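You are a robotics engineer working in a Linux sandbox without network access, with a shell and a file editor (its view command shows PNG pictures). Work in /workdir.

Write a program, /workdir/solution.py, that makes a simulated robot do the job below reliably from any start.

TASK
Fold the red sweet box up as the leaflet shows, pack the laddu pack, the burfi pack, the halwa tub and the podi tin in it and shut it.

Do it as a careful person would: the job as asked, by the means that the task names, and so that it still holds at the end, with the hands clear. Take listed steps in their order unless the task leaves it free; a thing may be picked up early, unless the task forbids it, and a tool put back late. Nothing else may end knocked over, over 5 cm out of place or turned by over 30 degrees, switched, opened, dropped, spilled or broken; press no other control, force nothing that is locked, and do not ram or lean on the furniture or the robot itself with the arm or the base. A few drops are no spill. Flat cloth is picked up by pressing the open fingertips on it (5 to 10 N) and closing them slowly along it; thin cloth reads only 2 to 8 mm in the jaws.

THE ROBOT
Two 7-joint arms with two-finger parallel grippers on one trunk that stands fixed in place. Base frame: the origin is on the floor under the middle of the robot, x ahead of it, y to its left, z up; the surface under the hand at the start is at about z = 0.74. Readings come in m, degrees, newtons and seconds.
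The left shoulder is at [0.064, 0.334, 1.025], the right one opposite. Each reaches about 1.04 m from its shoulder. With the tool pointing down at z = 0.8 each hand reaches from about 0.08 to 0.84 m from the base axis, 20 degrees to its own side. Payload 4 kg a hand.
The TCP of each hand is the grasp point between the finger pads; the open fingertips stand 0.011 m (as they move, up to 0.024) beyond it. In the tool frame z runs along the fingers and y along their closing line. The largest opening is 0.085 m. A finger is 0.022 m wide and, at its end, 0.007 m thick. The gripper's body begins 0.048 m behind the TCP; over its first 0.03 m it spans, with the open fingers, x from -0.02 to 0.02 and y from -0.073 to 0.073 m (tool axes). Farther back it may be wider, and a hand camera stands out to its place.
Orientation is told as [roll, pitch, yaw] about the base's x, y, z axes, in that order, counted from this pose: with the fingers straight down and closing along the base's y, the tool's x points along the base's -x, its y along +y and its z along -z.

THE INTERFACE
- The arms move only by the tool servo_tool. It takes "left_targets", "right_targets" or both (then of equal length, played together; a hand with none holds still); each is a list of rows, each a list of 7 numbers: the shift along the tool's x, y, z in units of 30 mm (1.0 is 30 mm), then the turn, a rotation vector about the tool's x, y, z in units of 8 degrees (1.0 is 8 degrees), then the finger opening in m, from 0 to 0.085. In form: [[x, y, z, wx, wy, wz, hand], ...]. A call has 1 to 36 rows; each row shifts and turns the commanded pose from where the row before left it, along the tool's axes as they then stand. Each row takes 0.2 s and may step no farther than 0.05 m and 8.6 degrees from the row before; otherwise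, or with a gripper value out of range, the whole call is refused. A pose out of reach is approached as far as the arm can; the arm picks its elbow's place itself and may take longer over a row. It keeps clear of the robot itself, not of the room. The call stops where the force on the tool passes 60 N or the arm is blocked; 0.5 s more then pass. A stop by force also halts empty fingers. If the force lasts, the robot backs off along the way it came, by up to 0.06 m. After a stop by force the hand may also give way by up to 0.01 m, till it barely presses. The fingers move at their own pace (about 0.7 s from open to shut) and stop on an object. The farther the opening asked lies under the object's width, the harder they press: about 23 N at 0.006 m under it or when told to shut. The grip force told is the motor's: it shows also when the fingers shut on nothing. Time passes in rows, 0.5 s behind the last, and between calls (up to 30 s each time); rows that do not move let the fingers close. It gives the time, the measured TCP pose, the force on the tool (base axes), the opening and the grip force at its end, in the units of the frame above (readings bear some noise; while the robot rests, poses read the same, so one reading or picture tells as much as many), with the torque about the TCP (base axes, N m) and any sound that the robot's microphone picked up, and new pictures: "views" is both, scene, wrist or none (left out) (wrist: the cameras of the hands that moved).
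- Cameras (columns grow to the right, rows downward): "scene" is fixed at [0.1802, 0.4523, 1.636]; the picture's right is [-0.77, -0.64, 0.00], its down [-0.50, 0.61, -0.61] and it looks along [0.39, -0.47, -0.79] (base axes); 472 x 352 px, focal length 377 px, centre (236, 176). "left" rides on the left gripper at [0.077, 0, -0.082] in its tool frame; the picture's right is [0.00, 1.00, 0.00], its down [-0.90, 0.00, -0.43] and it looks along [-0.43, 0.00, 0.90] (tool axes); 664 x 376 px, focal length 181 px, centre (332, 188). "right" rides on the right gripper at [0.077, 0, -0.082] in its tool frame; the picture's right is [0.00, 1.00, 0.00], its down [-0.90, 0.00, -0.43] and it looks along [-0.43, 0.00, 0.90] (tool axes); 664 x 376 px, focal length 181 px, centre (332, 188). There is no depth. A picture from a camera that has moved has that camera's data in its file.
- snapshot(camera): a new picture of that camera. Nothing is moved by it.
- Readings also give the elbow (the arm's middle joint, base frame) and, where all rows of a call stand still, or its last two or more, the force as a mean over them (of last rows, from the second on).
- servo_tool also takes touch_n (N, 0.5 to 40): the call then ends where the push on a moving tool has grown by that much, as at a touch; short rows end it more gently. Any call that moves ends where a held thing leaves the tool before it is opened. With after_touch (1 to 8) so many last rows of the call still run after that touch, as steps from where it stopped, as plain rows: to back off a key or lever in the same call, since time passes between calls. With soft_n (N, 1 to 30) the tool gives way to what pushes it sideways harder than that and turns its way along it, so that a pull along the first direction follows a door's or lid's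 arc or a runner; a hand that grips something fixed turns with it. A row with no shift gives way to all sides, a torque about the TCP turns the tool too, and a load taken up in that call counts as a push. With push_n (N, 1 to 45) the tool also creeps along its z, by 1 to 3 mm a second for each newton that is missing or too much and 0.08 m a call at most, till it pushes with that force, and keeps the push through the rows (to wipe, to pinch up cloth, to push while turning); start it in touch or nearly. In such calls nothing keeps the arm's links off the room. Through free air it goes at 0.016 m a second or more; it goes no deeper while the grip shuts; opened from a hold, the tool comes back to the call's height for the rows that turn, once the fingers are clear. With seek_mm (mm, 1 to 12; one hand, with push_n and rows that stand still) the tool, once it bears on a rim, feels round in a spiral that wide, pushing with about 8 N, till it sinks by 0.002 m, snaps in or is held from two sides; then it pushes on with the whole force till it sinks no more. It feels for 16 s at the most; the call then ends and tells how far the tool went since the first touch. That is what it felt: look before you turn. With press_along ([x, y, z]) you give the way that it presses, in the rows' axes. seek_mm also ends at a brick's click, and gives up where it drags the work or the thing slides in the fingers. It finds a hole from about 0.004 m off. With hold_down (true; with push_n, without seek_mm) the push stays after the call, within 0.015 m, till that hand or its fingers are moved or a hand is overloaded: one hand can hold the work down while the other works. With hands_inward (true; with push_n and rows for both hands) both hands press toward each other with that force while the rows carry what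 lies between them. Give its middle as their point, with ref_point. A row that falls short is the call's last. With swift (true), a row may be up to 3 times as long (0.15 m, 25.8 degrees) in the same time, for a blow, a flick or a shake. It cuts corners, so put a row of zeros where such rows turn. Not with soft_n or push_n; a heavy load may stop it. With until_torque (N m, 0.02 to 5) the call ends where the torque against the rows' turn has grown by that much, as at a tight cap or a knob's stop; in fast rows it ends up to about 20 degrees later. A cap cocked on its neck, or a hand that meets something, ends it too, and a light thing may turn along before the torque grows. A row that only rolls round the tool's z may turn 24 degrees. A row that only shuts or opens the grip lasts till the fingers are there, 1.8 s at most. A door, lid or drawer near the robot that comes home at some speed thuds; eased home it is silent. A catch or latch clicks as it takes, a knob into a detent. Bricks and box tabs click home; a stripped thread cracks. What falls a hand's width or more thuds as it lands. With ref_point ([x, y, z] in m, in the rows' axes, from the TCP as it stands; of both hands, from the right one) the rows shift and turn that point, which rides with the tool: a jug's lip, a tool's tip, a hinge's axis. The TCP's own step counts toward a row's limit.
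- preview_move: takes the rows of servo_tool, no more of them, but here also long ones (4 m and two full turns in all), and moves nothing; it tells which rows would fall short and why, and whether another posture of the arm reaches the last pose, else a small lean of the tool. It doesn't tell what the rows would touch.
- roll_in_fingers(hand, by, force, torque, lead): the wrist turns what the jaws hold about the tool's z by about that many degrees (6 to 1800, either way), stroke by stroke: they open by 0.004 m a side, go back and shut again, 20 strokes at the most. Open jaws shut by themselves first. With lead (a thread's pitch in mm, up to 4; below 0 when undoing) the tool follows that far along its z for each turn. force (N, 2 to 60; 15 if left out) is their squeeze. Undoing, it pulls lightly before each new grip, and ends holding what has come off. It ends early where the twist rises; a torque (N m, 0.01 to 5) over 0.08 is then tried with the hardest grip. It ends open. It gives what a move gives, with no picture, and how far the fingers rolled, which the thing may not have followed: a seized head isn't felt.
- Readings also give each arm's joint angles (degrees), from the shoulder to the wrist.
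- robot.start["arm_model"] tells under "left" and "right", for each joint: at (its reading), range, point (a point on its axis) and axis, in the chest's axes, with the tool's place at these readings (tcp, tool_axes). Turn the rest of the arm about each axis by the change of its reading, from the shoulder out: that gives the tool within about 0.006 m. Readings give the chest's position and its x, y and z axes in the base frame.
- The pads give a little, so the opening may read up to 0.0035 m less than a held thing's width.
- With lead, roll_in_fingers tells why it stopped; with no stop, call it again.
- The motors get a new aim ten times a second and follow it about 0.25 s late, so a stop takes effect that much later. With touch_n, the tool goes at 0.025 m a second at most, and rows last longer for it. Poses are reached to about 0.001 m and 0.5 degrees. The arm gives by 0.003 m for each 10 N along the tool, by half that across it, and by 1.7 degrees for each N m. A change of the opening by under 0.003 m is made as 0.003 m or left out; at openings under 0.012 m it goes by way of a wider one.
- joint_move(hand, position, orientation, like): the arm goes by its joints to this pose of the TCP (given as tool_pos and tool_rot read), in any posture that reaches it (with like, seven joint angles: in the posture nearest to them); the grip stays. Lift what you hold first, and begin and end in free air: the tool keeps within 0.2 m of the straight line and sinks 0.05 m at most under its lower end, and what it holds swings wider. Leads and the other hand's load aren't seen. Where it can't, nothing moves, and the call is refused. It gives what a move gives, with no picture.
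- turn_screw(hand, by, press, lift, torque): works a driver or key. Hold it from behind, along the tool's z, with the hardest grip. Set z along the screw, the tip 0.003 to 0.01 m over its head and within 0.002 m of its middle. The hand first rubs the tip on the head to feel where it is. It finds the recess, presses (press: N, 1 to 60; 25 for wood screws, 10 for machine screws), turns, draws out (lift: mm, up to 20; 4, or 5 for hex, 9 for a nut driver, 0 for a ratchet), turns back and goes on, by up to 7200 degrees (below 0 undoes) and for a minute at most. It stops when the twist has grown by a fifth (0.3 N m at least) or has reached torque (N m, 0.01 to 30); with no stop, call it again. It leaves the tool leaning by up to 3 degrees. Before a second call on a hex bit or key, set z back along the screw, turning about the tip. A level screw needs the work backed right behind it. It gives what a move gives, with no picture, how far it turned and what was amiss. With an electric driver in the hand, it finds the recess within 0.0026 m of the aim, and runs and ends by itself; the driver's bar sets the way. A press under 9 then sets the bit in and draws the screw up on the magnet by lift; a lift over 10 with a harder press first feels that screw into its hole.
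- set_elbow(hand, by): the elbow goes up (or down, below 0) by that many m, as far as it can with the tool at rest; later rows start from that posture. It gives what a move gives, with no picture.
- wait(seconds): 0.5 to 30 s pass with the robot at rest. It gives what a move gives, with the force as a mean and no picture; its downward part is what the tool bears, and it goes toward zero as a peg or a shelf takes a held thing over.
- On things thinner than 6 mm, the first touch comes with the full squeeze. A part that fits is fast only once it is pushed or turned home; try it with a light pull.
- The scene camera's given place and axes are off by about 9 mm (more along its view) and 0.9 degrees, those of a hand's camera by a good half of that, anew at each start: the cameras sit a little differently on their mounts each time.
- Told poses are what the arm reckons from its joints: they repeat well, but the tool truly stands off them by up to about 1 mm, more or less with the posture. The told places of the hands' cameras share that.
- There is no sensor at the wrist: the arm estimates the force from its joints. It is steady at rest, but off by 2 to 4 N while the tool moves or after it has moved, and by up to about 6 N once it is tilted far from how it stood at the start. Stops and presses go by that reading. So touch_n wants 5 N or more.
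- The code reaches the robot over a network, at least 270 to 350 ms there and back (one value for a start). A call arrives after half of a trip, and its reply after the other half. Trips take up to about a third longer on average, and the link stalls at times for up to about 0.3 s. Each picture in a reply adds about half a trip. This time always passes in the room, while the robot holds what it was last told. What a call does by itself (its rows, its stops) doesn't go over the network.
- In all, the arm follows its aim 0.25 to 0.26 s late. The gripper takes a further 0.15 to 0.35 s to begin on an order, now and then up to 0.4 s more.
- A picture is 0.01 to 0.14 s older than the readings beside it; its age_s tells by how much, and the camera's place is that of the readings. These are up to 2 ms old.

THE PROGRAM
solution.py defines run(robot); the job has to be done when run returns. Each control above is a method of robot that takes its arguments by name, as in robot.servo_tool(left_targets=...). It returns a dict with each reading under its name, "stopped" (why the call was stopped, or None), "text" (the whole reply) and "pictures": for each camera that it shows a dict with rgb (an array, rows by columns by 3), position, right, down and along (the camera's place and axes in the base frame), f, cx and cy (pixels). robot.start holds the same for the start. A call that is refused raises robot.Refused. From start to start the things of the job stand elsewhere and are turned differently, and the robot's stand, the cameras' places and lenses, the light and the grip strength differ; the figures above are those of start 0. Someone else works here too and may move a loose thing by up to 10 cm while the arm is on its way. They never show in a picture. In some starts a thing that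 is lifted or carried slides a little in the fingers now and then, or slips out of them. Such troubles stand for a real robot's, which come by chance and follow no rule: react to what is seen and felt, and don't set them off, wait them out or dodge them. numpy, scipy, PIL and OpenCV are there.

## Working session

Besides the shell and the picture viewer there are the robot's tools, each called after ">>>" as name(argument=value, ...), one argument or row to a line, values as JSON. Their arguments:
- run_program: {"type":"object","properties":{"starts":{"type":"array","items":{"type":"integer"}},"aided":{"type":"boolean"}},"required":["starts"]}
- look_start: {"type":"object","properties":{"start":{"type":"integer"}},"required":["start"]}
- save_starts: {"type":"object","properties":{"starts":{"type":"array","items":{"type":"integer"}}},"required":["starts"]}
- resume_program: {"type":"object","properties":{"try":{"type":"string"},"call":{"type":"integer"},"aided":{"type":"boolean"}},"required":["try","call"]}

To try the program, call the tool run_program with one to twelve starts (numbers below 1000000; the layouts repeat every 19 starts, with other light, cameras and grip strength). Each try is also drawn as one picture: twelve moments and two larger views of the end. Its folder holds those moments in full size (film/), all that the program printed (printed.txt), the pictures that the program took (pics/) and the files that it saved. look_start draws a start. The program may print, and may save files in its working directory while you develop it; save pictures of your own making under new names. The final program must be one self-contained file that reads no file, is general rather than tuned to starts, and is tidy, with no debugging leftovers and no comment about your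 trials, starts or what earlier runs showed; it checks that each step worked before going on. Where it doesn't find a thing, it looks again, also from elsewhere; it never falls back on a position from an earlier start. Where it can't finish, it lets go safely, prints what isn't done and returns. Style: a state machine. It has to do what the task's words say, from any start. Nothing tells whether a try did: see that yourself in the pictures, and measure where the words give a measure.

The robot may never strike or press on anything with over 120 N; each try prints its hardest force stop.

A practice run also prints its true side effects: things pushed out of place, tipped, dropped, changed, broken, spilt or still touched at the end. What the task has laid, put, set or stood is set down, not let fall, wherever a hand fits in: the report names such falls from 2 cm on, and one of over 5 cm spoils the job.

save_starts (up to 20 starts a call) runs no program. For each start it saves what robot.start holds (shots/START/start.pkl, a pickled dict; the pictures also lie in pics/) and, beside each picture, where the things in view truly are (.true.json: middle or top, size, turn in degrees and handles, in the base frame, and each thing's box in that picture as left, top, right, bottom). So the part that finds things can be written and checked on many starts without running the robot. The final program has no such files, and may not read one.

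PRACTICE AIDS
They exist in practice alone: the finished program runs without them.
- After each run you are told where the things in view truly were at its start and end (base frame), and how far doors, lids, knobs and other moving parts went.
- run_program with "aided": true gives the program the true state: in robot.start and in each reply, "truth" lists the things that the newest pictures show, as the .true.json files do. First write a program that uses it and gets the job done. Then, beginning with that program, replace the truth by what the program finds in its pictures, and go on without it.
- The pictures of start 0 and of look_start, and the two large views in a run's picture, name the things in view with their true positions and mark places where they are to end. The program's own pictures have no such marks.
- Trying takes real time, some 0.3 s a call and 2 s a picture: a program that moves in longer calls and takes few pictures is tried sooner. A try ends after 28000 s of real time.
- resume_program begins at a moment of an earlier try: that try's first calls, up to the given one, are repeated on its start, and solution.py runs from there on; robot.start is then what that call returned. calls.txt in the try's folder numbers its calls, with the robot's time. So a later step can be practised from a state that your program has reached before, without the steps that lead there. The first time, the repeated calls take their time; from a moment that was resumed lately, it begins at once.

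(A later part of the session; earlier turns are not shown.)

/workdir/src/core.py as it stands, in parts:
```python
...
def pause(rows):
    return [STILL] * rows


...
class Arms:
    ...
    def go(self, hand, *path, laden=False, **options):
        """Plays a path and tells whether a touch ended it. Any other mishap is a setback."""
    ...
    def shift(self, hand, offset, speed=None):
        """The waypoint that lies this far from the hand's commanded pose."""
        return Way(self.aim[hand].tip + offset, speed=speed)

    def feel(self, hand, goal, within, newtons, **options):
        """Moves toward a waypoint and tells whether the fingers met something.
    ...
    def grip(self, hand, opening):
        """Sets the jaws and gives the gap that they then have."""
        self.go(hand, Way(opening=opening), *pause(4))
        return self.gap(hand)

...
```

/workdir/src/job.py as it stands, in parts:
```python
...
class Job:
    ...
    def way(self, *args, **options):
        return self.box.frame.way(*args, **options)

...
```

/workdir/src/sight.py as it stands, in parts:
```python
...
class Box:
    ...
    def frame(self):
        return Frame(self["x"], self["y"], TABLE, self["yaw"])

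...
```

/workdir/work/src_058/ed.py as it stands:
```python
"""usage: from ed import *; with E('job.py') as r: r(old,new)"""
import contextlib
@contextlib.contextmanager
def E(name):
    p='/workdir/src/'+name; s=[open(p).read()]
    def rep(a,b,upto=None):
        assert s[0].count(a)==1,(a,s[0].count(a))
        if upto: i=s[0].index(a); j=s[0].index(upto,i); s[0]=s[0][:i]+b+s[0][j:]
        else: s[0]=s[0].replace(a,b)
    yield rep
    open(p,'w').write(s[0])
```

```bash
cd /workdir; cat src/dev.py; cat src/core.py
```

```text
# ---------------------------------------------------------------- development aids
import pickle, time, traceback, sys
np.set_printoptions(precision=1, suppress=True, linewidth=200)
TRUE = {"front": "front wall", "back": "back wall", "lid": "lid", "tuck": "tuck flap"}
for _h in HANDS:
    TRUE.update({f"{_h} {a}": f"{_h} {b}" for a, b in (("front ear", "front ear"), ("back ear", "back ear"), ("outer", "outer wall"),
                                                       ("top", "wall top"), ("inner", "inner wall"), ("wing", "lid wing"))})
_print, _trace = print, open("trace.txt", "w")
def print(*a, file=None, **k):
    if file is not None: return _print(*a, file=file, **k)
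    _print(*a, file=_trace, flush=True)
    if not str(a[0]).startswith(("#", "   ", "survey")): _print(*(str(x)[:170] if "Traceback" not in str(x) and "File" not in str(x) else x for x in a))
def short(n): return "".join(w[0] for w in n.split()).upper() if " " in n else n


class Spy:
    """Passes calls on to the robot and logs them."""
    def __init__(s, robot):
        s.robot, s.start, s.Refused, s.n, s.things, s.fresh, s.snaps, s.clock = robot, robot.start, robot.Refused, 0, {}, set(), [], 0
        s.log = open("log.txt", "w"); s.job = None; s.kin = {}; s.take(robot.start)

    def take(s, r):
        for t in r.get("truth") or []:
            s.things[t["name"]] = t; s.fresh.add(t["name"])

    def __getattr__(s, name):
        def call(**k):
            s.n += 1
            try: r = getattr(s.robot, name)(**k)
            except s.Refused as e:
                print("      REFUSED", s.n, name, str(e)[:80], {a: np.round(b, 2).tolist() for a, b in k.items() if a in ("position", "orientation", "like")}); raise
            s.take(r); s.clock = r.get("clock", s.clock)
            f, names = sys._getframe(1), []
            while f:
                if isinstance(f.f_locals.get("self"), Job) or f.f_code.co_name in ("feel", "press", "grip", "_correct"): names.append(f.f_code.co_name)
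                f = f.f_back
            names = [n for n in names if n not in ("run", "attempt")]
            h = k.get("hand") or k.get("camera") or ("left" if "left_targets" in k else "right")
            extra = " | ".join(l for l in r["text"].split("\n") if not l.startswith(("clock", "left_", "right_", "chest", "left j", "right j", "stops so far", "taken", "hardest")))
            extra = "touch" if "as much as was asked" in extra else extra[:160]
            if name == "snapshot":
                s.snaps.append(dict(n=s.n, hand=h, pic={a: b for a, b in r["pictures"][h].items() if a != "rgb"}, truth=r.get("truth"),
                                    png=cv2.imencode(".png", r["pictures"][h]["rgb"])[1].tobytes() if KEEP else None))
                print(s.n, "%.0f" % s.clock, "snap", h, "<".join(names), file=s.log); return r
            F = s.job.box.frame; R = Rotation.from_euler("xyz", r[h + "_tool_rot"], degrees=True).as_matrix() @ TOOL_DOWN
            tip = F.to_local(1000 * vec(*r[h + "_tool_pos"]) + R[:, 2] * tip_reach(min(85, max(0, 1000 * r[h + "_opening"]))))
            j, e = r[h + "_joint angles"], r[h + "_elbow"]
            bad = j[3] > 142 or j[3] < 8 or abs(j[6]) > 170 or abs(j[4]) > 170 or abs(j[5]) > 113 or (h == "left" and e[1] > 0.48)
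            print(s.n, "%.0f" % s.clock, h[0], "<".join(names), tip, "g%.1f" % (1000 * r[h + "_opening"]), "F", np.round(vec(*r[h + "_ft_force"]) @ F.axes).astype(int),
                  f"KIN {np.round(j).astype(int)} ey {e[1]:.2f}" if bad else "", extra, file=s.log, flush=True)
            return r
        return call


class DevJob(Job):
    def __init__(s, robot):
        super().__init__(robot); robot.job = s; s.records = []; s.t0 = time.time(); s.task = "survey"; s.faults = set()

    def views(s, hands=HANDS):
        views = super().views(hands)
        for v, snap in zip(views, s.robot.snaps[-len(hands):]):
            v.n = snap["n"]; snap["poses"] = [(*s.arms.pose(h), s.arms.gap(h)) for h in HANDS]
        return views

    def true(s):
        T, out = s.robot.things, {}
        if "red sweet box" in s.robot.fresh:
            b = T["red sweet box"]; out.update(x=1000 * b["centre"][0], y=1000 * b["centre"][1], yaw=wrap(b["yaw"] + 90))
        out.update({k: T["red sweet box " + n]["now"] for k, n in TRUE.items() if "red sweet box " + n in s.robot.fresh})
        return out

    def compare(s, ears):
        true = s.true(); tol = lambda k: 4.5 if k in "xy" else 2 if k == "yaw" else 10 if "ear" in k or "top" in k or "inner" in k else 4
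        off = {k: v for k, v in true.items() if abs(wrap(s.box[k] - v)) > tol(k) and (ears or "ear" not in k) and "top" not in k}
        if off: print("      VISION", " ".join(f"{short(k)} {s.box[k]:.0f}/{v:.0f}" for k, v in off.items()))
        if TRUST: s.box = s.box.but(off)

    def measure(s, views, guesses=None, shift=130):
        before = s.box; t = time.process_time(); ok = super().measure(views, guesses, shift)
        s.records.append(dict(task=s.task, views=[v.n for v in views], before=before.values, after=s.box.values, true=s.true(), ok=ok, guesses=guesses,
                              mounts={h: c.mount for h, c in s.cameras.items()}, cpu=time.process_time() - t))
        if not ok: print("      measure failed", [v.n for v in views])
        if TRUST and "x" in s.true():
            if not s.inspecting: s.compare(False)
            return True
        return ok

    def fault(s, name):
        if FAULTS and name in FAULTS[len(FAULTS) > 1 and int(s.robot.start["pictures"]["scene"]["rgb"].sum()) % len(FAULTS)] and name not in s.faults:
            s.faults.add(name); raise Setback("FAULT " + name)

    def latch_side(s, hand):
        s.fault("latch " + hand)
        def stall(*a, **k):
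            try: s.fault("stall " + hand)
            except Setback: s.arms.wait(25); raise
            return Arms.press(s.arms, *a, **k)
        s.arms.press = stall
        try: super().latch_side(hand)
        finally: del s.arms.press

    def shut(s):
        go, n = s.arms.go, [0]
        def spy(hand, *path, **k):
            if k.get("touch_n") == 12 and len(path) > 3:
                try: s.fault("shut early")
                except Setback: raise
                try: s.fault("shut late")
                except Setback: go(hand, *path[:4], **k); raise
            return go(hand, *path, **k)
        s.arms.go = spy
        try: super().shut()
        finally: del s.arms.go

    inspecting = False
    def check_unmoved(s):
        s.robot.fresh = set(); b = s.box; super().check_unmoved()
        if s.task[:4] == "pack":
            t = s.true(); print("      carry check: before/after - true", *(vec(*(x[k] - t.get(k, np.nan) for k in Box.POSE)) for x in (b, s.box)))
            s.fault("carry " + s.task.split()[2])

    def inspect(s, guesses):
        s.robot.fresh = set(); s.inspecting = True
        try: super().inspect(guesses)
        finally: s.inspecting = False
        s.compare(True)
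        now = {**s.box.values, **s.true()}
        changed = " ".join(f"{short(k)}={v:.0f}" for k, v in now.items() if abs(v - s.shown.get(k, 0)) > 2.5)
        s.shown.update({k: v for k, v in now.items() if abs(v - s.shown.get(k, 0)) > 2.5})
        print(f"#{s.robot.n} {s.robot.clock:.0f}s {s.task[:24]}: {changed}", "packed %d" % len(s.packed) if s.task[:4] == "pack" else "")
        s.records.append(dict(task=s.task, state=s.box.values, n=s.robot.n, sites=s.sites, packed=[w.name for w in s.packed],
                              sweets={w.name: (*f.origin, f.yaw) for w, f in s.sweets.items()}, mounts={h: c.mount for h, c in s.cameras.items()},
                              layout=dict(vars(s.layout), cells=None)))

    def attempt(s, name, act, guesses):
        s.task = name; print("==", name, file=s.robot.log); super().attempt(name, act, guesses)
        if STOP and name.startswith(STOP): raise KeyboardInterrupt

    def survey(s):
        s.shown = {}
        super().survey(); L = s.layout; T = s.robot.things; true = s.true()
        print("survey box %.0f %.0f %.1f" % tuple(s.box[k] for k in Box.POSE), "true %s" % vec(*(true.get(k, 0) for k in Box.POSE)), "edge", L.edge, "tray", L.tray,
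              "leaf", [int(L.limit(y, y + 100)) for y in range(-100, 400, 100)], {k: tuple(map(int, v)) for k, v in s.sites.items()})
        print("   sweets", [(f.origin[:2] - 1000 * vec(*T[w.name]["centre"][:2])).round().tolist() if w.name in T else 0 for w, f in s.sweets.items()], [c.mount for c in s.cameras.values()])
        s.records.append(dict(task="survey", views=[x["n"] for x in s.robot.snaps], after=s.box.values, true=true, mounts={h: c.mount for h, c in s.cameras.items()}))
        s.compare(True)
        if STOP == "survey": raise KeyboardInterrupt


def resume(job, path, call):
    rec = [r for r in pickle.load(open(path, "rb"))["records"] if r.get("n") == call][-1]
    job.box, job.sites, job.shown = Box(**rec["state"]), rec["sites"], {}
    job.layout = Layout.__new__(Layout); vars(job.layout).update(rec["layout"])
    job.sweets = {w: Frame(*rec["sweets"][w.name]) for w in SWEETS if w.name in rec["sweets"]}
    job.packed = {w for w in SWEETS if w.name in rec["packed"]}; job.laid = set(job.packed)
    for h in HANDS: job.cameras[h].mount = rec["mounts"][h]
    job.steps = job.steps[[x.name for x in job.steps].index(rec["task"]):]
    job.survey = lambda: None; job.robot.n = call


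def run(robot):
    spy = Spy(robot)
    if RESUME:
        spy.start = dict(robot.start); spy.start.update({"arm_model": ARM[0], "chest position": ARM[1]})
    job = DevJob(spy)
    if RESUME: resume(job, *RESUME)
    try: job.run()
    except KeyboardInterrupt: pass
    except Exception: print(traceback.format_exc()[-1200:])
    print("wall %.0f s, calls %d" % (time.time() - job.t0, spy.n))
    pickle.dump(dict(snaps=spy.snaps, records=job.records), open("data.pkl", "wb"))
TRUST, KEEP, STOP, RESUME, FAULTS = False, False, None, None, None
"""Folds the red sweet box up, packs the four sweets in it and shuts it.

The box is a tree of panels that is fitted to the pictures of the hands' cameras. A state machine goes through the
leaflet's steps: one hand holds the box while the other bends a crease well past its place, since card springs back.
After every act the box is looked over, and the act is repeated till the pictures show it done.
Lengths are in mm, angles in degrees and forces in newtons.
"""
import contextlib
import itertools
import math
import re
from collections import Counter, namedtuple
from functools import partial

import cv2
import numpy as np
from scipy.optimize import least_squares
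from scipy.spatial.transform import Rotation

X, Y, Z = np.eye(3)
TOOL_DOWN = np.diag([-1.0, 1.0, -1.0])
HANDS = ("left", "right")
SIDE = {"left": 1, "right": -1}
SHOULDER, WRIST_TO_TCP = np.array([62.0, 332.0, 1025.0]), 309.0
OPEN = 85.0
TABLE = 740.0


def vec(*values):
    return np.array(values, float)


def sind(angle):
    return np.sin(np.radians(angle))


def cosd(angle):
    return np.cos(np.radians(angle))


def wrap(angle):
    return (angle + 180.0) % 360.0 - 180.0


def turn(rotvec_deg):
    return Rotation.from_rotvec(np.asarray(rotvec_deg, float), degrees=True).as_matrix()


def tip_reach(opening):
    """How far the fingertips stand beyond the TCP at this opening."""
    link = 57.15
    swing = sind(-5.85) + opening / 2 / link
    return 24.0 - link * (cosd(5.85) - math.sqrt(1 - swing * swing))


def attitude_matrix(attitude):
    """Tool axes for (yaw, lean of the wrist toward +x, lean toward +y), in degrees."""
    yaw, lean_x, lean_y = attitude
    return turn((-lean_y, lean_x, 0)) @ turn(Z * yaw) @ TOOL_DOWN


def matrix_attitude(axes):
    up = -axes[:, 2]
    side = math.hypot(up[0], up[1])
    lean = up[:2] * math.degrees(math.atan2(side, up[2])) / max(side, 1e-9)
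    flat = turn((-lean[1], lean[0], 0)).T @ axes @ TOOL_DOWN
    return vec(math.degrees(math.atan2(flat[1, 0], flat[0, 0])), *lean)


def arc(centre, out, radius, angle):
    """The point at this angle above the level direction out, as seen from the centre."""
    return vec(*centre) + radius * vec(out[0] * cosd(angle), out[1] * cosd(angle), sind(angle))


class Frame:
    """An upright frame: origin in base mm, yaw in degrees."""

    def __init__(self, x, y, z, yaw):
        self.origin, self.yaw = vec(x, y, z), yaw
        self.axes = turn(Z * yaw)

    def to_base(self, points):
        return np.asarray(points, float) @ self.axes.T + self.origin

    def to_local(self, points):
        return (np.asarray(points, float) - self.origin) @ self.axes

    def attitude(self, attitude):
        return vec(attitude[0] + self.yaw, *(self.axes[:2, :2] @ np.asarray(attitude[1:], float)))

    def way(self, point, attitude=None, opening=None, speed=None, spot=(0, 0)):
        """The waypoint that puts this spot of the fingertips' plane at a point of the frame."""
        if attitude is None:
            return Way(self.to_base(point), None, opening, speed)
        tip = vec(*point) - attitude_matrix(attitude) @ vec(*spot, 0)
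        return Way(self.to_base(tip), self.attitude(attitude), opening, speed)


# A waypoint of the point between the fingertips; None keeps the value before. Speed is in mm a row.
Way = namedtuple("Way", "tip attitude opening speed", defaults=(None,) * 4)
STILL = Way()


def pause(rows):
    return [STILL] * rows


class Setback(Exception):
    """A step has not gone as planned."""


class Chain:
    """The joints of one arm."""

    def __init__(self, start, hand):
        model = start["arm_model"][hand]
        self.side, self.rest = SIDE[hand], vec(*model["at"])
        self.points = 1000 * (np.array(model["point"]) + start["chest position"])
        self.axes = np.array(model["axis"])
        self.place = 1000 * (vec(*model["tcp"]) + start["chest position"])
        self.tool = np.array(model["tool_axes"]).T

    def forward(self, joints):
        place, tool = self.place, self.tool
        for point, axis, angle in zip(self.points[::-1], self.axes[::-1], (joints - self.rest)[::-1]):
            swing = turn(axis * angle)
            place, tool = swing @ (place - point) + point, swing @ tool
        return place, tool

    def posture(self, place, attitude):
        """The joint angles for this pose of the TCP with the elbow upright."""
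        axes = attitude_matrix(attitude)
        wrist = place - axes[:, 2] * WRIST_TO_TCP
        bearing = math.degrees(math.atan2(wrist[1] - self.side * SHOULDER[1], wrist[0] - SHOULDER[0]))

        def misses(free):
            at, tool = self.forward(np.insert(free, 2, 0.0))
            return np.append(at - place, 200 * (tool - axes))

        seed = [-self.side * bearing, 30, 100, 0, 50, self.side * (180 + bearing - attitude[0])]
        bounds = [-180, -30, 0, -360, 0, -720], [180, 126, 180, 360, 180, 720]
        return wrap(np.insert(least_squares(misses, seed, bounds=bounds).x, 2, 0.0))


def comfort(hand, way):
    """How far, in about mm, an arm in this pose is from the ends of its reach and of its wrist's roll."""
    wrist = way.tip - attitude_matrix(way.attitude)[:, 2] * (WRIST_TO_TCP + 20) - SHOULDER * (1, SIDE[hand], 1)
    roll = wrap(180 + math.degrees(math.atan2(wrist[1], wrist[0])) - way.attitude[0])
    return min(np.linalg.norm(wrist) - 270, 700 - np.linalg.norm(wrist), 3 * (160 - abs(roll)), 220 - SIDE[hand] * wrist[1])


class Arms:
    """Turns waypoints into servo rows and keeps track of each hand's commanded pose."""

    ROW_SHIFT, ROW_TURN, MAX_ROWS = 47.0, 8.3, 36

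    def __init__(self, robot):
        self.robot = robot
        self.reading = dict(robot.start)
        self.chains = {hand: Chain(robot.start, hand) for hand in HANDS}
        self.clicks = 0
        self.aim = {}
        for hand in HANDS:
            self.resync(hand, opening=self.gap(hand))

    def note(self, reply):
        self.reading.update(reply)
        self.clicks += reply["text"].count("click")

    def gap(self, hand):
        return min(OPEN, max(0.0, 1000 * self.reading[hand + "_opening"]))

    def pose(self, hand):
        axes = Rotation.from_euler("xyz", self.reading[hand + "_tool_rot"], degrees=True).as_matrix()
        return 1000 * vec(*self.reading[hand + "_tool_pos"]), axes @ TOOL_DOWN

    def tip(self, hand, spot=(0, 0)):
        """Where this spot of the fingertips' plane is."""
        place, axes = self.pose(hand)
        return place + axes @ vec(*spot, tip_reach(self.gap(hand)))

    def resync(self, hand, opening=None):
        """Takes the measured pose as the commanded one."""
        place, axes = self.pose(hand)
        opening = self.aim[hand].opening if opening is None else opening
        self.aim[hand] = Way(place + axes[:, 2] * tip_reach(opening), matrix_attitude(axes), opening)

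    def _steps(self, old, path):
        """Cuts a path into waypoints, one for each row."""
        steps = []
        for way in path:
            new = Way(*(a if b is None else np.asarray(b, float) for a, b in zip(old[:3], way)))
            new = new._replace(attitude=old.attitude + wrap(new.attitude - old.attitude))
            shift, swing = np.linalg.norm(new.tip - old.tip), np.linalg.norm(new.attitude - old.attitude)
            grow = abs(tip_reach(new.opening) - tip_reach(old.opening))
            count = math.ceil(max(1, shift / (way.speed or self.ROW_SHIFT), swing / self.ROW_TURN,
                                  (shift + grow + 0.42 * swing) / self.ROW_SHIFT))
            steps += [Way(*(a + (b - a) * i / count for a, b in zip(old[:3], new))) for i in range(1, count + 1)]
            old = new
        return steps

    @staticmethod
    def _rows(start, steps):
        rows = []
        for old, new in zip([start] + steps, steps):
            axes, new_axes = attitude_matrix(old.attitude), attitude_matrix(new.attitude)
            shift = new.tip - new_axes[:, 2] * tip_reach(new.opening) - old.tip + axes[:, 2] * tip_reach(old.opening)
            swing = Rotation.from_matrix(axes.T @ new_axes).as_rotvec(degrees=True)
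            opening = min(OPEN, max(0.0, float(new.opening)))
            rows.append([*map(float, axes.T @ shift / 30), *map(float, swing / 8), opening / 1000])
        return rows

    def go(self, hand, *path, laden=False, **options):
        """Plays a path and tells whether a touch ended it. Any other mishap is a setback."""
        steps = self._steps(self.aim[hand], path)
        while steps:
            part = steps[:self.MAX_ROWS]
            self.note(self.robot.servo_tool(**{hand + "_targets": self._rows(self.aim[hand], part)}, **options))
            stopped, text = self.reading["stopped"], self.reading["text"]
            row = re.search(r"stopped in row (\d+)", text)
            played = min(int(row[1]), len(part)) if row else len(part)
            wanted = self.aim[hand] = part[played - 1]
            steps = steps[played:]
            if stopped or "out of reach" in text or "push_n" in options:
                self.resync(hand)
                steps = self._steps(self.aim[hand], steps)
            if stopped and "as much as was asked" in text:
                return True
            if stopped and (laden or "left the tool" not in text):
                raise Setback(f"the {hand} hand was stopped: {stopped}")
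            if "out of reach" in text and np.linalg.norm(self.aim[hand].tip - wanted.tip) > 12:
                raise Setback(f"the {hand} hand cannot reach")
        return False

    def reach(self, hand, *path):
        """Follows a path that ends in free air, and corrects the hand's pose there."""
        goal = self._steps(self.aim[hand], path)[-1]
        self.go(hand, *path)
        self._correct(hand, goal)

    def _correct(self, hand, goal):
        for _ in range(3):
            aimed = self.aim[hand]
            self.resync(hand)
            if (np.linalg.norm(self.aim[hand].tip - goal.tip) < 1.3 and abs(aimed.opening - goal.opening) < 0.1
                    and np.linalg.norm(wrap(self.aim[hand].attitude - goal.attitude)) < 1.0):
                self.aim[hand] = aimed
                return
            self.go(hand, goal, STILL)

    def travel(self, hand, way):
        """Goes by the joints to a pose in free air, where the elbow then stands upright."""
        axes = attitude_matrix(way.attitude)
        place = way.tip - axes[:, 2] * tip_reach(way.opening)
        posture, now = self.chains[hand].posture(place, way.attitude), self.reading[hand + "_joint angles"]
        if np.abs(posture - now).max() > 12:
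            angles = Rotation.from_matrix(axes @ TOOL_DOWN).as_euler("xyz", degrees=True)
            try:
                self.note(self.robot.joint_move(hand=hand, position=(place / 1000).tolist(), orientation=angles.tolist(),
                                                like=posture.tolist()))
            except self.robot.Refused:
                halfway = matrix_attitude(self.chains[hand].forward((posture + now) / 2)[1])
                self.go(hand, Way((self.aim[hand].tip + way.tip) / 2, halfway), way, STILL)
            self.resync(hand)
            if self.reading["stopped"]:
                raise Setback(f"the {hand} arm was stopped: {self.reading['stopped']}")
        self._correct(hand, way)

    def shift(self, hand, offset, speed=None):
        """The waypoint that lies this far from the hand's commanded pose."""
        return Way(self.aim[hand].tip + offset, speed=speed)

    def feel(self, hand, goal, within, newtons, **options):
        """Moves toward a waypoint and tells whether the fingers met something.

        The force is only an estimate, so a touch that is not within this distance of the waypoint is tried again, harder.
        """
        for force in (newtons, newtons + 2, newtons + 4):
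            if not self.go(hand, goal, touch_n=force, **options):
                return False
            if np.linalg.norm(self.aim[hand].tip - goal.tip) < within:
                break
        return True

    def press(self, hand, newtons, *path, **options):
        """Presses straight down with this force, along the path."""
        down = attitude_matrix(self.aim[hand].attitude).T @ -Z
        self.go(hand, *path, push_n=newtons, press_along=list(map(float, down)), **options)

    def grip(self, hand, opening):
        """Sets the jaws and gives the gap that they then have."""
        self.go(hand, Way(opening=opening), *pause(4))
        return self.gap(hand)

    def wait(self, seconds):
        self.note(self.robot.wait(seconds=seconds))
```

```bash
cd /workdir; grep -n "== pack\|== shut" runs/061_start102/log.txt; awk '/== pack the burfi/{f=1} /== pack the halwa/{if(f)c++} f' runs/061_start102/log.txt | grep -v snap | grep "pick\|==\|set_down" | head -90; grep -n "stopped\|66" runs/061_start109/log.txt | grep -i "force\|stopp" | head
```

```text
478:== pack the laddu pack
502:== pack the burfi pack
525:== pack the burfi pack
547:== pack the halwa tub
575:== pack the podi tin
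599:== pack the burfi pack
621:== pack the burfi pack
642:== pack the burfi pack
673:== shut the lid
== pack the burfi pack
481 1294 r pick<pack [ 161.2 -262.9  226.3] g0.0 F [ 0  2 -1]  
482 1296 r _correct<pick<pack [ 161.1 -261.2  233.5] g63.3 F [ 1  1 -3]  
483 1297 r pick<pack [ 160.4 -260.3   69.2] g85.1 F [0 1 0]  
484 1298 r _correct<pick<pack [ 159.4 -261.    67.6] g85.1 F [0 1 1]  
486 1300 r pick<pack [ 162.  -260.7   61.2] g85.1 F [ 2  0 -1]  
487 1302 r feel<pick<pack [ 161.5 -260.8   17.8] g85.1 F [-2  2 -1]  
488 1304 r grip<pick<pack [ 161.5 -260.4   19.1] g64.7 F [-1  1 -1]  
492 1315 r feel<set_down<pack [ -38.6 -153.    14.8] g64.7 F [-1  0 -1]  touch
493 1316 r set_down<pack [ -39.1 -152.6   15.4] g69.2 F [ 0 -1  0]  
== pack the burfi pack
503 1334 r views_from<locate<pick<pack [  21.9 -309.9  240.3] g0.0 F [ 0  2 -3]  
505 1344 r views_from<locate<pick<pack [  21.3 -310.2  239.8] g0.0 F [-1  0  1]  
507 1352 r pick<pack [ -34.8 -153.5  229.4] g0.0 F [0 1 0]  
508 1354 r _correct<pick<pack [ -35.4 -154.3  239.5] g79.2 F [-1  1 -2]  
509 1355 r pick<pack [ -35.3 -154.7   67. ] g79.2 F [-2  3 -2]  
511 1356 r pick<pack [ -34.8 -154.2   61.7] g79.2 F [-1  2 -2]  
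512 1359 r feel<pick<pack [ -34.8 -154.    18.8] g79.2 F [-1  0  2]  touch
513 1360 r pick<pack [ -34.9 -153.4   21. ] g79.2 F [1 1 0]  
514 1362 r grip<pick<pack [ -35.  -154.1   21.2] g61.3 F [ 1  1 -2]  
== pack the halwa tub
524 1385 r pick<pack [ 103.5 -195.4  232. ] g0.0 F [-2  1 -1]  
525 1387 r _correct<pick<pack [ 106.1 -193.3  240.6] g70.3 F [0 1 0]  
526 1389 r pick<pack [ 106.5 -192.6   69.5] g70.3 F [0 3 1]  
527 1390 r _correct<pick<pack [ 104.9 -193.8   67.3] g70.3 F [0 2 1]  
529 1391 r pick<pack [ 103.2 -196.1   60.8] g70.3 F [1 2 0]  
530 1392 r _correct<pick<pack [ 102.8 -195.3   62.4] g70.3 F [1 0 2]  
531 1395 r feel<pick<pack [ 103.1 -195.2   15.2] g70.3 F [ 0  0 -1]  
532 1397 r grip<pick<pack [ 103.1 -195.    15.7] g47.6 F [-1  1  0]  
538 1414 r feel<set_down<pack [25.3 29.9 11.1] g47.6 F [-2  1 -1]  touch
539 1416 r set_down<pack [25.1 30.  11. ] g53.2 F [-1  2 -2]  
== pack the podi tin
551 1438 r pick<pack [  96.8 -320.5  233.1] g0.0 F [-1  0 -3]  
552 1440 r _correct<pick<pack [  94.7 -318.8  239.7] g70.3 F [ 0  2 -2]  
553 1441 r pick<pack [  96.4 -318.    68.1] g70.3 F [ 1  1 -4]  
554 1442 r _correct<pick<pack [  94.3 -319.2   67.8] g70.3 F [-2  1 -3]  
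556 1444 r pick<pack [  96.7 -319.3   62. ] g70.3 F [-3  1 -2]  
557 1446 r feel<pick<pack [  96.  -319.1   15. ] g70.3 F [ 0  0 -3]  
558 1448 r grip<pick<pack [  96.8 -319.4   15.6] g47.6 F [ 1  2 -1]  
563 1462 r feel<set_down<pack [ 24.4 -30.5  10.4] g47.6 F [-1  0 -1]  touch
564 1464 r set_down<pack [ 24.7 -30.3  10.5] g53.2 F [ 0  1 -2]  
== pack the burfi pack
574 1483 r views_from<locate<pick<pack [  21.3 -311.3  240.8] g0.0 F [ 0  2 -4]  
576 1492 r views_from<locate<pick<pack [  21.3 -311.3  240. ] g0.0 F [1 1 0]  
578 1500 r pick<pack [ -34.  -155.8  228.6] g0.0 F [-1  1 -2]  
579 1502 r _correct<pick<pack [ -35.2 -154.4  240.4] g81.2 F [-1  2 -2]  
580 1503 r pick<pack [ -35.  -154.1   68.4] g81.2 F [-3  0 -1]  
582 1505 r pick<pack [ -34.7 -154.4   62.2] g81.2 F [-3  2 -1]  
583 1507 r feel<pick<pack [ -34.9 -154.1   29. ] g81.2 F [0 1 0]  touch
584 1508 r pick<pack [ -35.1 -154.2   31. ] g81.2 F [0 0 0]  
585 1510 r grip<pick<pack [ -34.7 -154.3   30.8] g61.3 F [ 0  2 -1]  
== pack the burfi pack
595 1529 r views_from<locate<pick<pack [  21.9 -311.9  239.4] g0.0 F [-1  2 -3]  
597 1538 r views_from<locate<pick<pack [  22.3 -311.1  239.2] g0.0 F [0 1 1]  
599 1546 r pick<pack [ -33.1 -154.6  228.5] g0.0 F [-1  2 -1]  
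600 1547 r _correct<pick<pack [ -34.1 -154.9  235.5] g67.5 F [-2  1 -1]  
601 1549 r pick<pack [ -35.4 -155.1   68. ] g80.4 F [ 0  1 -1]  
603 1551 r pick<pack [ -35.2 -155.    61.8] g80.4 F [ 0  1 -3]  
604 1554 r feel<pick<pack [ -35.6 -154.7   19. ] g80.4 F [0 0 1]  touch
605 1555 r pick<pack [ -35.7 -154.9   21.3] g80.4 F [ 0  0 -1]  
606 1557 r grip<pick<pack [ -35.8 -155.2   20.9] g61.3 F [-1  2  0]  
== pack the burfi pack
615 1575 r views_from<locate<pick<pack [  22.7 -312.8  241. ] g0.0 F [-1  1 -2]  
617 1584 r views_from<locate<pick<pack [  23.3 -312.3  240.3] g0.0 F [-1  2  0]  
619 1592 r pick<pack [ -33.3 -155.5  228.9] g0.0 F [ 2  0 -2]  
620 1593 r _correct<pick<pack [ -34.  -155.5  240. ] g81.2 F [-1  0 -1]  
621 1595 r pick<pack [ -32.8 -155.    67.2] g81.2 F [ 1  2 -4]  
622 1596 r _correct<pick<pack [ -33.7 -155.9   68.7] g81.2 F [ 1  4 -5]  
624 1598 r pick<pack [ -34.8 -157.6   62.5] g81.2 F [ 1  3 -1]  
625 1601 r feel<pick<pack [ -34.5 -157.5   18.5] g81.2 F [-1  2 -2]  touch
626 1602 r pick<pack [ -34.7 -157.3   21. ] g81.2 F [-1  3 -2]  
627 1604 r grip<pick<pack [ -35.2 -156.9   20.5] g62.4 F [ 0  3 -1]  
632 1614 r feel<set_down<pack [-22.8 -38.2  22.6] g63.6 F [-1  2 -3]  touch
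633 1616 r feel<set_down<pack [-22.4 -37.8  22.1] g63.6 F [ 0  1 -2]  touch
634 1617 r set_down<pack [-23.2 -39.2  21.6] g69.2 F [-1  2 -1]  
== shut the lid
52:49 125 r withdraw<let_go [  15.5 -130.6   11.9] g85.2 F [ 2  1 -1]  stopped in row 3 (right hand): the held thing left the tool; the commanded pose is now the measured one
306:292 769 l pull_walls_upright<latch_side<fold_side [ 5.9 98.4 49.1] g58.0 F [-2  0  3]  stopped in row 13 (left hand): the held thing left the tool; the commanded pose is now the measured one
376:360 930 l latch_side<fold_side [46.8 95.  19. ] g9.6 F [-2  0 -4]  heard: click, click | stopped in row 3 (left hand): the force on the tool passed its limit at 66 N (the readings are from after the stop); the commanded pose is
```

```bash
cd /workdir; cat src/model.py; cat work/strip.py; cat work/sheet.py
```

```text
# ---------------------------------------------------------------- the box
# Box frame: origin under the middle of the base, u toward the lid, v to the left. All sizes in mm.
# The pale cut edge on top of the front wall hides a lip of red on either face.
CARD, LIP = 2.8, 2.0
# A panel's outline in the flat blank, the panel that it hangs on, a point of their crease and the way out from it.
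Panel = namedtuple("Panel", "outline parent crease out")


def _panels():
    def whole(half):
        return [*half, *((u, -v) for u, v in half[::-1])]

    panels = {
        "base": Panel(whole([(-59, 98.5), (59, 98.5)]), None, None, None),
        "front": Panel(whole([(-59, 95.5), (-114, 95.5), (-114, 11.5), (-106, 7.5), (-102.5, 0)]), "base", (-59, 0), (-1, 0)),
        "back": Panel(whole([(59, 95.5), (114, 95.5)]), "base", (59, 0), (1, 0)),
        "lid": Panel(whole([(114, 87), (228, 87)]), "back", (114, 0), (1, 0)),
        "tuck": Panel(whole([(228, 82.5), (256, 82.5), (269, 77.5), (276.5, 66)]), "lid", (228, 0), (1, 0)),
    }
    for hand, side in SIDE.items():
        def add(name, outline, parent, crease):
            panels[f"{hand} {name}"] = Panel([(u, side * v) for u, v in outline], parent, (0, side * crease), (0, side))

        ear = [(62, 95), (111.5, 95), (109.5, 124), (96.5, 149), (67, 149), (62, 144)]
        add("front ear", [(-u, v) for u, v in ear], "front", 95)
        add("back ear", ear, "back", 95)
        add("outer", [(-60, 98.5), (60, 98.5), (60, 153.5), (-60, 153.5)], "base", 98.5)
        add("top", [(-56, 153.5), (56, 153.5), (56, 160), (-56, 160)], f"{hand} outer", 153.5)
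        add("inner", [(-56, 160), (56, 160), (53, 212), (-53, 212)], f"{hand} top", 160)
        add("wing", [(116, 87), (222, 87), (205.5, 133), (168, 133), (146, 123), (124, 106)], "lid", 87)
    return panels


PANELS = _panels()
LATCHED = {"front ear": 90.0, "back ear": 90.0, "outer": 90.0, "top": 92.0, "inner": 88.0}
TUCK_AT_REST = 66.0


def placements(angles):
    """For each panel the rotation and shift that take a point of the flat blank to its folded place."""
    placed = {}
    for name, panel in PANELS.items():
        if panel.parent is None:
            placed[name] = np.eye(3), np.zeros(3)
            continue
        fold = turn(np.cross(vec(*panel.out, 0), Z) * angles.get(name, 0.0))
        crease = vec(*panel.crease, CARD / 2)
        axes, shift = placed[panel.parent]
        placed[name] = axes @ fold, axes @ (crease - fold @ crease) + shift
    return placed
import sys,glob,os,cv2,numpy as np
d,lo,hi=sys.argv[1],int(sys.argv[2]),int(sys.argv[3]); f=float(sys.argv[4]) if len(sys.argv)>4 else .42; N=int(1400/(664*f))
num=lambda p:int(os.path.basename(p).split('_')[0])
p=[x for x in sorted(glob.glob(f'/workdir/runs/{d}/pics/*_right.png'),key=num) if lo<=num(x)<=hi]
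ims=[cv2.putText(cv2.resize(cv2.imread(x)[:260],None,fx=f,fy=f,interpolation=cv2.INTER_AREA),str(num(x)),(3,14),0,.5,(0,255,255),1) for x in p]
while len(ims)%N: ims.append(np.zeros_like(ims[0]))
cv2.imwrite('/workdir/work/s.png',np.vstack([np.hstack(ims[i:i+N]) for i in range(0,len(ims),N)]))
"""sheet.py RUNPREFIX : per try, the last look into the open box and the last look at the end -> work/sheet.png"""
import sys, glob, os, cv2, numpy as np
tiles=[]
dirs=[d for p in sys.argv[1:] for d in sorted(glob.glob(f'/workdir/runs/{p}*'), key=lambda d:int(d.split('start')[-1]))]
F,N=(1.3,2) if len(dirs)<7 else (1.0,3)
for d in dirs:
    pics=sorted((p for p in glob.glob(d+'/pics/*_right.png')), key=lambda p:int(os.path.basename(p).split('_')[0]))
    pair=[]
    for p in (pics[-4], pics[-1]):
        im=cv2.imread(p); h,w=im.shape[:2]
        crop=im[0:180, w//2-130:w//2+110]
        crop=cv2.resize(crop,None,fx=F,fy=F,interpolation=cv2.INTER_CUBIC)
        cv2.putText(crop,os.path.basename(d)[4:]+' '+os.path.basename(p)[:-10],(4,crop.shape[0]-6),0,0.5,(255,255,255),1)
        pair.append(crop)
    tiles.append(np.hstack(pair))
while len(tiles)%N: tiles.append(np.zeros_like(tiles[0]))
cv2.imwrite('/workdir/work/sheet.png',np.vstack([np.hstack(tiles[i:i+N]) for i in range(0,len(tiles),N)]))
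```

```bash
cd /workdir/src; cat res.sh; grep -n "^#" ../runs/061_start102/trace.txt | tail -12; python3 - <<'EOF'
from ed import *
with E('job.py') as r:
    r('''        if arms.feel(hand, frame.way(Z * (sweet.height - sweet.depth), attitude), 18, 6):
            arms.go(hand, arms.shift(hand, Z * 2))
        arms.grip(hand, sweet.length - 3.0)
''','''        for _ in range(2):
            if not arms.feel(hand, frame.way(Z * (sweet.height - sweet.depth), attitude), 18, 6):
                break
            arms.go(hand, arms.shift(hand, Z * 2)._replace(opening=sweet.length + 5.0), *pause(3))
        arms.grip(hand, sweet.length - 3.0)
''')
EOF
grep -n "SWEETS\b\|^Sweet" sight.py model.py core.py | head; sed -n '/^Sweet = /,/^def sweet_rim/p' sight.py
```

```text
#!/bin/bash
# res.sh RUN CALL 'extra python'
cd /workdir/src
N=$(( ${1##*start} % 19 ))
./mk.sh "RESUME=('/workdir/runs/$1/data.pkl',$2); _s=pickle.load(open('/workdir/shots/$N/start.pkl','rb')); ARM=(_s['arm_model'],_s['chest position']); $3"
21:#412 1134s fold the right wing in: RW=89 
22:#435 1193s fold the left wing in: LW=90 
23:#457 1247s fold the tuck flap: y=88 tuck=66 
25:#480 1290s pack the laddu pack:  packed 1
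28:#502 1331s pack the burfi pack:  packed 1
30:#523 1378s pack the burfi pack: y=91 packed 1
32:#550 1435s pack the halwa tub:  packed 2
34:#573 1479s pack the podi tin:  packed 3
36:#594 1525s pack the burfi pack:  packed 3
38:#614 1571s pack the burfi pack:  packed 3
40:#644 1634s pack the burfi pack:  packed 4
41:#670 1695s shut the lid: lid=92 tuck=88 
sight.py:267:Sweet = namedtuple("Sweet", "name length width height hue saturation seat depth lean")
sight.py:269:SWEETS = (
sight.py:299:    for other in SWEETS:
Sweet = namedtuple("Sweet", "name length width height hue saturation seat depth lean")
TRAY, TRAY_RADIUS = 8.0, 120.0
SWEETS = (
    Sweet("laddu pack", 64, 40, 20, (34, 62), (0.42, 1.1), (-22.5, 39), 9, -6),
    Sweet("burfi pack", 64, 40, 20, (-35, 11), (0.15, 0.46), (-22.5, -39), 9, -6),
    Sweet("halwa tub", 48, 48, 21, (13, 34), (0.42, 1.1), (26.5, 30), 14, -20),
    Sweet("podi tin", 48, 48, 21, (88, 165), (0.18, 1.1), (26.5, -30), 14, -20),
)


def level_grid(centre, reach, cell, height):
    steps = np.arange(-reach, reach + 1, cell)
    return np.insert(np.stack(np.meshgrid(steps, steps, indexing="ij"), axis=-1) + centre[:2], 2, height, axis=-1).astype(float)


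def sweet_colour(view, sweet):
    """The patches of a view that have this sweet's colour, labels filled in.

    Orange must be stronger or purer than the wood, and the blends along the edges of other things do not count.
    """
    hue, saturation, value = cv2.cvtColor(view.rgb / 255, cv2.COLOR_RGB2HSV).transpose(2, 0, 1)
    hue, chroma = wrap(hue), saturation * value

    def tinted(kind):
        (first, last), (low, high) = kind.hue, kind.saturation
        mask = view.clear & (value > 0.2) & (first < hue) & (hue < last) & (low < saturation) & (saturation < high)
        if view.wood.any() and first < np.median(hue[view.wood]) < last:
            wood_chroma, wood_saturation = (np.percentile(layer[view.wood], 80) for layer in (chroma, saturation))
            mask &= chroma / wood_chroma + 1.5 * (saturation - wood_saturation) > 1.27
        return mask.astype(np.uint8)

    own = tinted(sweet)
    for other in SWEETS:
        if other is not sweet:
            own[cv2.dilate(cv2.erode(tinted(other), np.ones((3, 3))), np.ones((7, 7))) > 0] = 0
    around = np.zeros_like(own)
    for patch in map(cv2.convexHull, cv2.findContours(own, cv2.RETR_EXTERNAL, cv2.CHAIN_APPROX_SIMPLE)[0]):
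        left, top, width, height = cv2.boundingRect(patch)
        if max(width, height) < 150 and own[top:top + height, left:left + width].sum() > 0.2 * cv2.contourArea(patch):
            cv2.fillConvexPoly(around, patch, 1)
    return (own | around & (saturation < 0.35) & ~view.wood).astype(np.float32)


def sweet_rim(sweet):
```

```bash
cd /workdir/src; sed -i 's/arms.go(hand, arms.shift(hand, Z \* 2)._replace(opening=sweet.length + 5.0), \*pause(3))/arms.go(hand, arms.shift(hand, Z * 1.0)._replace(opening=sweet.length + 5.0), *pause(3))/' job.py; grep -n "Z \* 1.0" job.py; ./res.sh 061_start102 502 ""; grep -n "^ *50[0-4]" ../runs/061_start102/calls.txt | cut -c1-150
```

```text
749:            arms.go(hand, arms.shift(hand, Z * 1.0)._replace(opening=sweet.length + 5.0), *pause(3))
1730 ../solution.py
500:500 1330.9 s joint_move
501:501 1331.2 s snapshot
502:502 1331.6 s snapshot
503:503 1334.5 s joint_move
504:504 1334.7 s snapshot
```

>>> resume_program(
  try="061_start102",
  call=502,
  aided=true,
)

```text
start 102: the program ran to its end; ended at 1599 s after 126 calls; force stops 0; side effects: none; picture: runs/062_start102/film.png
truly, at the start (base frame, m): red sweet box middle [0.464, 0.24, 0.741], turned -40.0 degrees; laddu pack middle [0.477, -0.156, 0.758], turned 40.0 degrees; red sweet box inside top [0.467, 0.243, 0.743], turned -40.0 degrees; burfi pack middle [0.6, -0.171, 0.758], turned 40.0 degrees; halwa tub middle [0.544, -0.101, 0.758], turned 40.0 degrees; podi tin middle [0.533, -0.227, 0.758], turned 40.0 degrees; red sweet box back wall middle [0.52, 0.306, 0.741], turned to -0.0 degrees (shut 90.0, open 0.0); draining board middle [0.538, -0.164, 0.744], turned 40.0 degrees; red sweet box front wall middle [0.408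, 0.174, 0.741], turned to 0.0 degrees (shut 90.0, open 0.0); red sweet box right outer wall middle [0.56, 0.158, 0.741], turned to -0.0 degrees (shut 90.0, open 0.0); red sweet box left outer wall middle [0.368, 0.321, 0.741], turned to -0.0 degrees (shut 90.0, open 0.0); red sweet box right back ear middle [0.611, 0.226, 0.741], turned to 0.0 degrees (shut 90.0, open 0.0); red sweet box left back ear middle [0.427, 0.383, 0.741], turned to 0.0 degrees (shut 90.0, open 0.0); red sweet box lid middle [0.575, 0.37, 0.741], turned to -0.0 degrees (shut 90.0, open 0.0); red sweet box right wall top middle [0.583, 0.138, 0.741], turned to 0.0 degrees (shut 90.0, open 0.0); red sweet box right front ear middle [0.501, 0.096, 0.741], turned to -0.0 degrees (shut 90.0, open 0.0)
truly, at the end (base frame, m): red sweet box inside top [0.443, 0.093, 0.743], turned -91.0 degrees; red sweet box lid middle [0.44, 0.093, 0.794], turned to 91.5 degrees (shut 90.0, open 0.0); red sweet box right wall top middle [0.438, -0.002, 0.797], turned to 89.4 degrees (shut 90.0, open 0.0); red sweet box left wall top middle [0.44, 0.188, 0.796], turned to 92.5 degrees (shut 90.0, open 0.0); red sweet box right lid wing middle [0.438, 0.006, 0.774], turned to 88.9 degrees (shut 90.0, open 0.0); red sweet box right inner wall middle [0.438, 0.002, 0.77], turned to 89.8 degrees (shut 90.0, open 0.0); red sweet box back wall middle [0.497, 0.092, 0.769], turned to 90.8 degrees (shut 90.0, open 0.0); red sweet box right outer wall middle [0.438, -0.005, 0.769], turned to 89.5 degrees (shut 90.0, open 0.0); red sweet box left lid wing middle [0.44, 0.18, 0.774], turned to 89.7 degrees (shut 90.0, open 0.0); red sweet box left outer wall middle [0.44, 0.192, 0.769], turned to 89.5 degrees (shut 90.0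, open 0.0); red sweet box left inner wall middle [0.44, 0.184, 0.769], turned to 86.7 degrees (shut 90.0, open 0.0); red sweet box front wall middle [0.38, 0.094, 0.769], turned to 89.4 degrees (shut 90.0, open 0.0); red sweet box tuck flap middle [0.383, 0.094, 0.768], turned to 88.0 degrees (shut 90.0, open 0.0); draining board middle [0.539, -0.164, 0.744], turned 40.0 degrees; sweet box leaflet middle [0.842, 0.223, 0.873], turned -107.0 degrees
truly, parts that move: red sweet box back wall turns from 90 (shut) to 0 (open) degrees: -0 at the start, -0 to 139.6 on the way, 90.8 at the end; red sweet box front wall turns from 90 (shut) to 0 (open) degrees: 0 at the start, 0 to 138.3 on the way, 89.4 at the end; red sweet box right outer wall turns from 90 (shut) to 0 (open) degrees: -0 at the start, -0 to 91.5 on the way, 89.5 at the end; red sweet box left outer wall turns from 90 (shut) to 0 (open) degrees: -0 at the start, -0 to 90.5 on the way, 89.5 at the end; red sweet box right back ear turns from 90 (shut) to 0 (open) degrees: 0 at the start, -0.8 to 148.1 on the way, 89.5 at the end; red sweet box left back ear turns from 90 (shut) to 0 (open) degrees: 0 at the start, -10.4 to 148.7 on the way, 89.5 at the end; red sweet box lid turns from 90 (shut) to 0 (open) degrees: -0 at the start, -46.2 to 91.5 on the way, 91.5 at the end; red sweet box right wall top turns from 90 (shut) to 0 (open) degrees: 0 at the start, 0 to 94.1 on the way, 89.4 at the end
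Setback in 'pack the halwa tub': the right hand was stopped: stopped in row 32 (right hand): the held thing left the tool; the commanded pose is now the measured one.
The box is folded, packed and shut.
wall 235 s, calls 628
```

```bash
cd /workdir; cat runs/062_start102/trace.txt; grep -v snap runs/062_start102/log.txt | grep "pack\|==" | grep -v "views_over\|inspect\|let_go" | cut -c1-190 | head -70
```

```text
      carry check: before/after - true [ 0.1 -3.1  0.9] [ 1.7 -0.4  1.2]
#532 1394s pack the burfi pack: x=439 y=93 front=90 back=90 lid=-12 tuck=66 LFE=90 LBE=90 LO=90 LT=93 LI=87 LW=90 RFE=90 RBE=90 RO=90 RT=90 RI=90 RW=89 packed 2
Setback in 'pack the halwa tub': the right hand was stopped: stopped in row 32 (right hand): the held thing left the tool; the commanded pose is now the measured one.
#550 1434s pack the halwa tub:  packed 2
      carry check: before/after - true [0.8 0.  0.5] [ 1.8 -0.3  1.4]
#578 1495s pack the halwa tub:  packed 3
      carry check: before/after - true [0.7 0.2 0.6] [ 1.9 -0.2  1.2]
#602 1540s pack the podi tin:  packed 4
#628 1598s shut the lid: lid=92 tuck=88 
The box is folded, packed and shut.
wall 235 s, calls 628
== pack the burfi pack
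503 1334 r views_from<locate<pick<pack [  21.3 -309.9  240.4] g0.0 F [1 1 0]  
505 1343 r views_from<locate<pick<pack [  21.5 -310.1  239.9] g0.0 F [-1  0 -2]  
507 1351 r pick<pack [ -34.4 -153.8  228.9] g0.0 F [0 1 0]  
508 1352 r _correct<pick<pack [ -34.9 -154.2  235.8] g66.1 F [ 0  1 -1]  
509 1354 r pick<pack [ -35.2 -153.2   67.7] g79.5 F [ 1  1 -2]  
511 1356 r pick<pack [ -35.9 -152.5   61.8] g79.5 F [-1  1  0]  
512 1359 r feel<pick<pack [ -35.4 -152.    18.8] g79.5 F [-1  0  0]  touch
513 1360 r pick<pack [ -35.7 -152.3   19.4] g69.7 F [-1  0  0]  
514 1362 r feel<pick<pack [ -35.8 -152.    16. ] g69.7 F [0 1 0]  touch
515 1363 r pick<pack [ -35.4 -153.1   16.9] g69.7 F [ 1  2 -3]  
516 1365 r grip<pick<pack [ -35.7 -152.    17.8] g64.1 F [-2  2 -1]  
517 1370 r pack [ -34.9 -154.9   49.7] g64.1 F [-2  1 -2]  
520 1374 r pack [-22.3 -40.   38.5] g64.1 F [ 1  4 -2]  
521 1376 r feel<set_down<pack [-22.3 -39.6  20.6] g64.1 F [ 1  1 -1]  touch
522 1378 r set_down<pack [-22.4 -39.5  20.9] g69.2 F [1 0 0]  
523 1380 r pack [-32.6 -39.  101. ] g69.2 F [ 0  1 -2]  
== pack the halwa tub
533 1402 r pick<pack [ 106.2 -196.2  232.6] g0.0 F [2 1 0]  
534 1404 r _correct<pick<pack [ 107.  -194.2  239.5] g70.0 F [1 2 0]  
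535 1405 r pick<pack [ 108.6 -194.3   67.8] g70.0 F [1 2 0]  
536 1406 r _correct<pick<pack [ 106.2 -194.2   68.1] g70.0 F [0 1 2]  
538 1408 r pick<pack [ 104.7 -196.5   62.3] g70.0 F [-1  2  0]  
539 1410 r feel<pick<pack [ 104.7 -196.4   15.3] g70.0 F [-1  1  2]  
540 1412 r grip<pick<pack [ 104.7 -195.5   16.4] g47.6 F [0 1 2]  
541 1419 r pack [ -60.9 -228.4   44.9] g44.0 F [ 0  1 -3]  stopped in row 32 (right hand): the held thing left the tool; the commanded pose is now the measured one
== pack the halwa tub
551 1438 r views_from<locate<pick<pack [  22.8 -313.4  240.2] g0.0 F [ 0  1 -1]  
553 1447 r views_from<locate<pick<pack [  22.7 -312.8  239.6] g0.0 F [ 0 -1 -2]  
555 1453 r pick<pack [ -67.3 -218.1  232.6] g0.0 F [ 0  1 -3]  
556 1454 r _correct<pick<pack [ -68.4 -217.2  238.1] g63.3 F [-1  2 -3]  
557 1456 r pick<pack [ -69.7 -217.3   68. ] g70.3 F [-1  1  0]  
559 1458 r pick<pack [ -67.2 -218.4   62.2] g70.3 F [ 0  2 -3]  
560 1461 r feel<pick<pack [ -67.6 -219.3    7.8] g70.3 F [0 1 0]  
561 1463 r grip<pick<pack [ -67.9 -218.5    8.1] g47.6 F [-4  1 -2]  
562 1467 r pack [ -35.  -154.6   45.3] g47.6 F [ 1 -1 -2]  
565 1473 r pack [26.7 31.  35.6] g47.6 F [-2  2 -3]  
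566 1475 r feel<set_down<pack [26.6 30.2 10.9] g47.6 F [-1  0 -1]  touch
567 1478 r set_down<pack [26.  30.2 11.2] g53.2 F [-2  0 -1]  
568 1480 r pack [-33.1  30.   97.1] g53.2 F [ 1  1 -4]  
== pack the podi tin
579 1498 r pick<pack [  98.2 -322.1  233. ] g0.0 F [-1  3 -3]  
580 1500 r _correct<pick<pack [  96.  -319.6  240.2] g70.8 F [-2  3 -3]  
581 1502 r pick<pack [  96.5 -319.8   68.2] g70.8 F [ 1  2 -2]  
583 1503 r pick<pack [  99.  -320.1   61.5] g70.8 F [-3  1 -1]  
584 1506 r feel<pick<pack [  99.2 -320.    14.8] g70.8 F [-1  2 -3]  
585 1508 r grip<pick<pack [  98.8 -320.4   15.4] g47.6 F [ 0  1 -1]  
586 1513 r pack [ -35.2 -153.9   44.8] g47.6 F [-1  2 -2]  
589 1519 r pack [ 26.6 -29.2  35.3] g47.6 F [ 1  2 -2]  
590 1521 r feel<set_down<pack [ 27.2 -28.6  10.1] g47.6 F [-1  1 -1]  touch
591 1523 r set_down<pack [ 27.1 -29.7  10.6] g53.2 F [-1  1 -2]  
592 1525 r pack [-32.3 -31.1  97.4] g53.2 F [ 0  2 -4]  
== shut the lid
```

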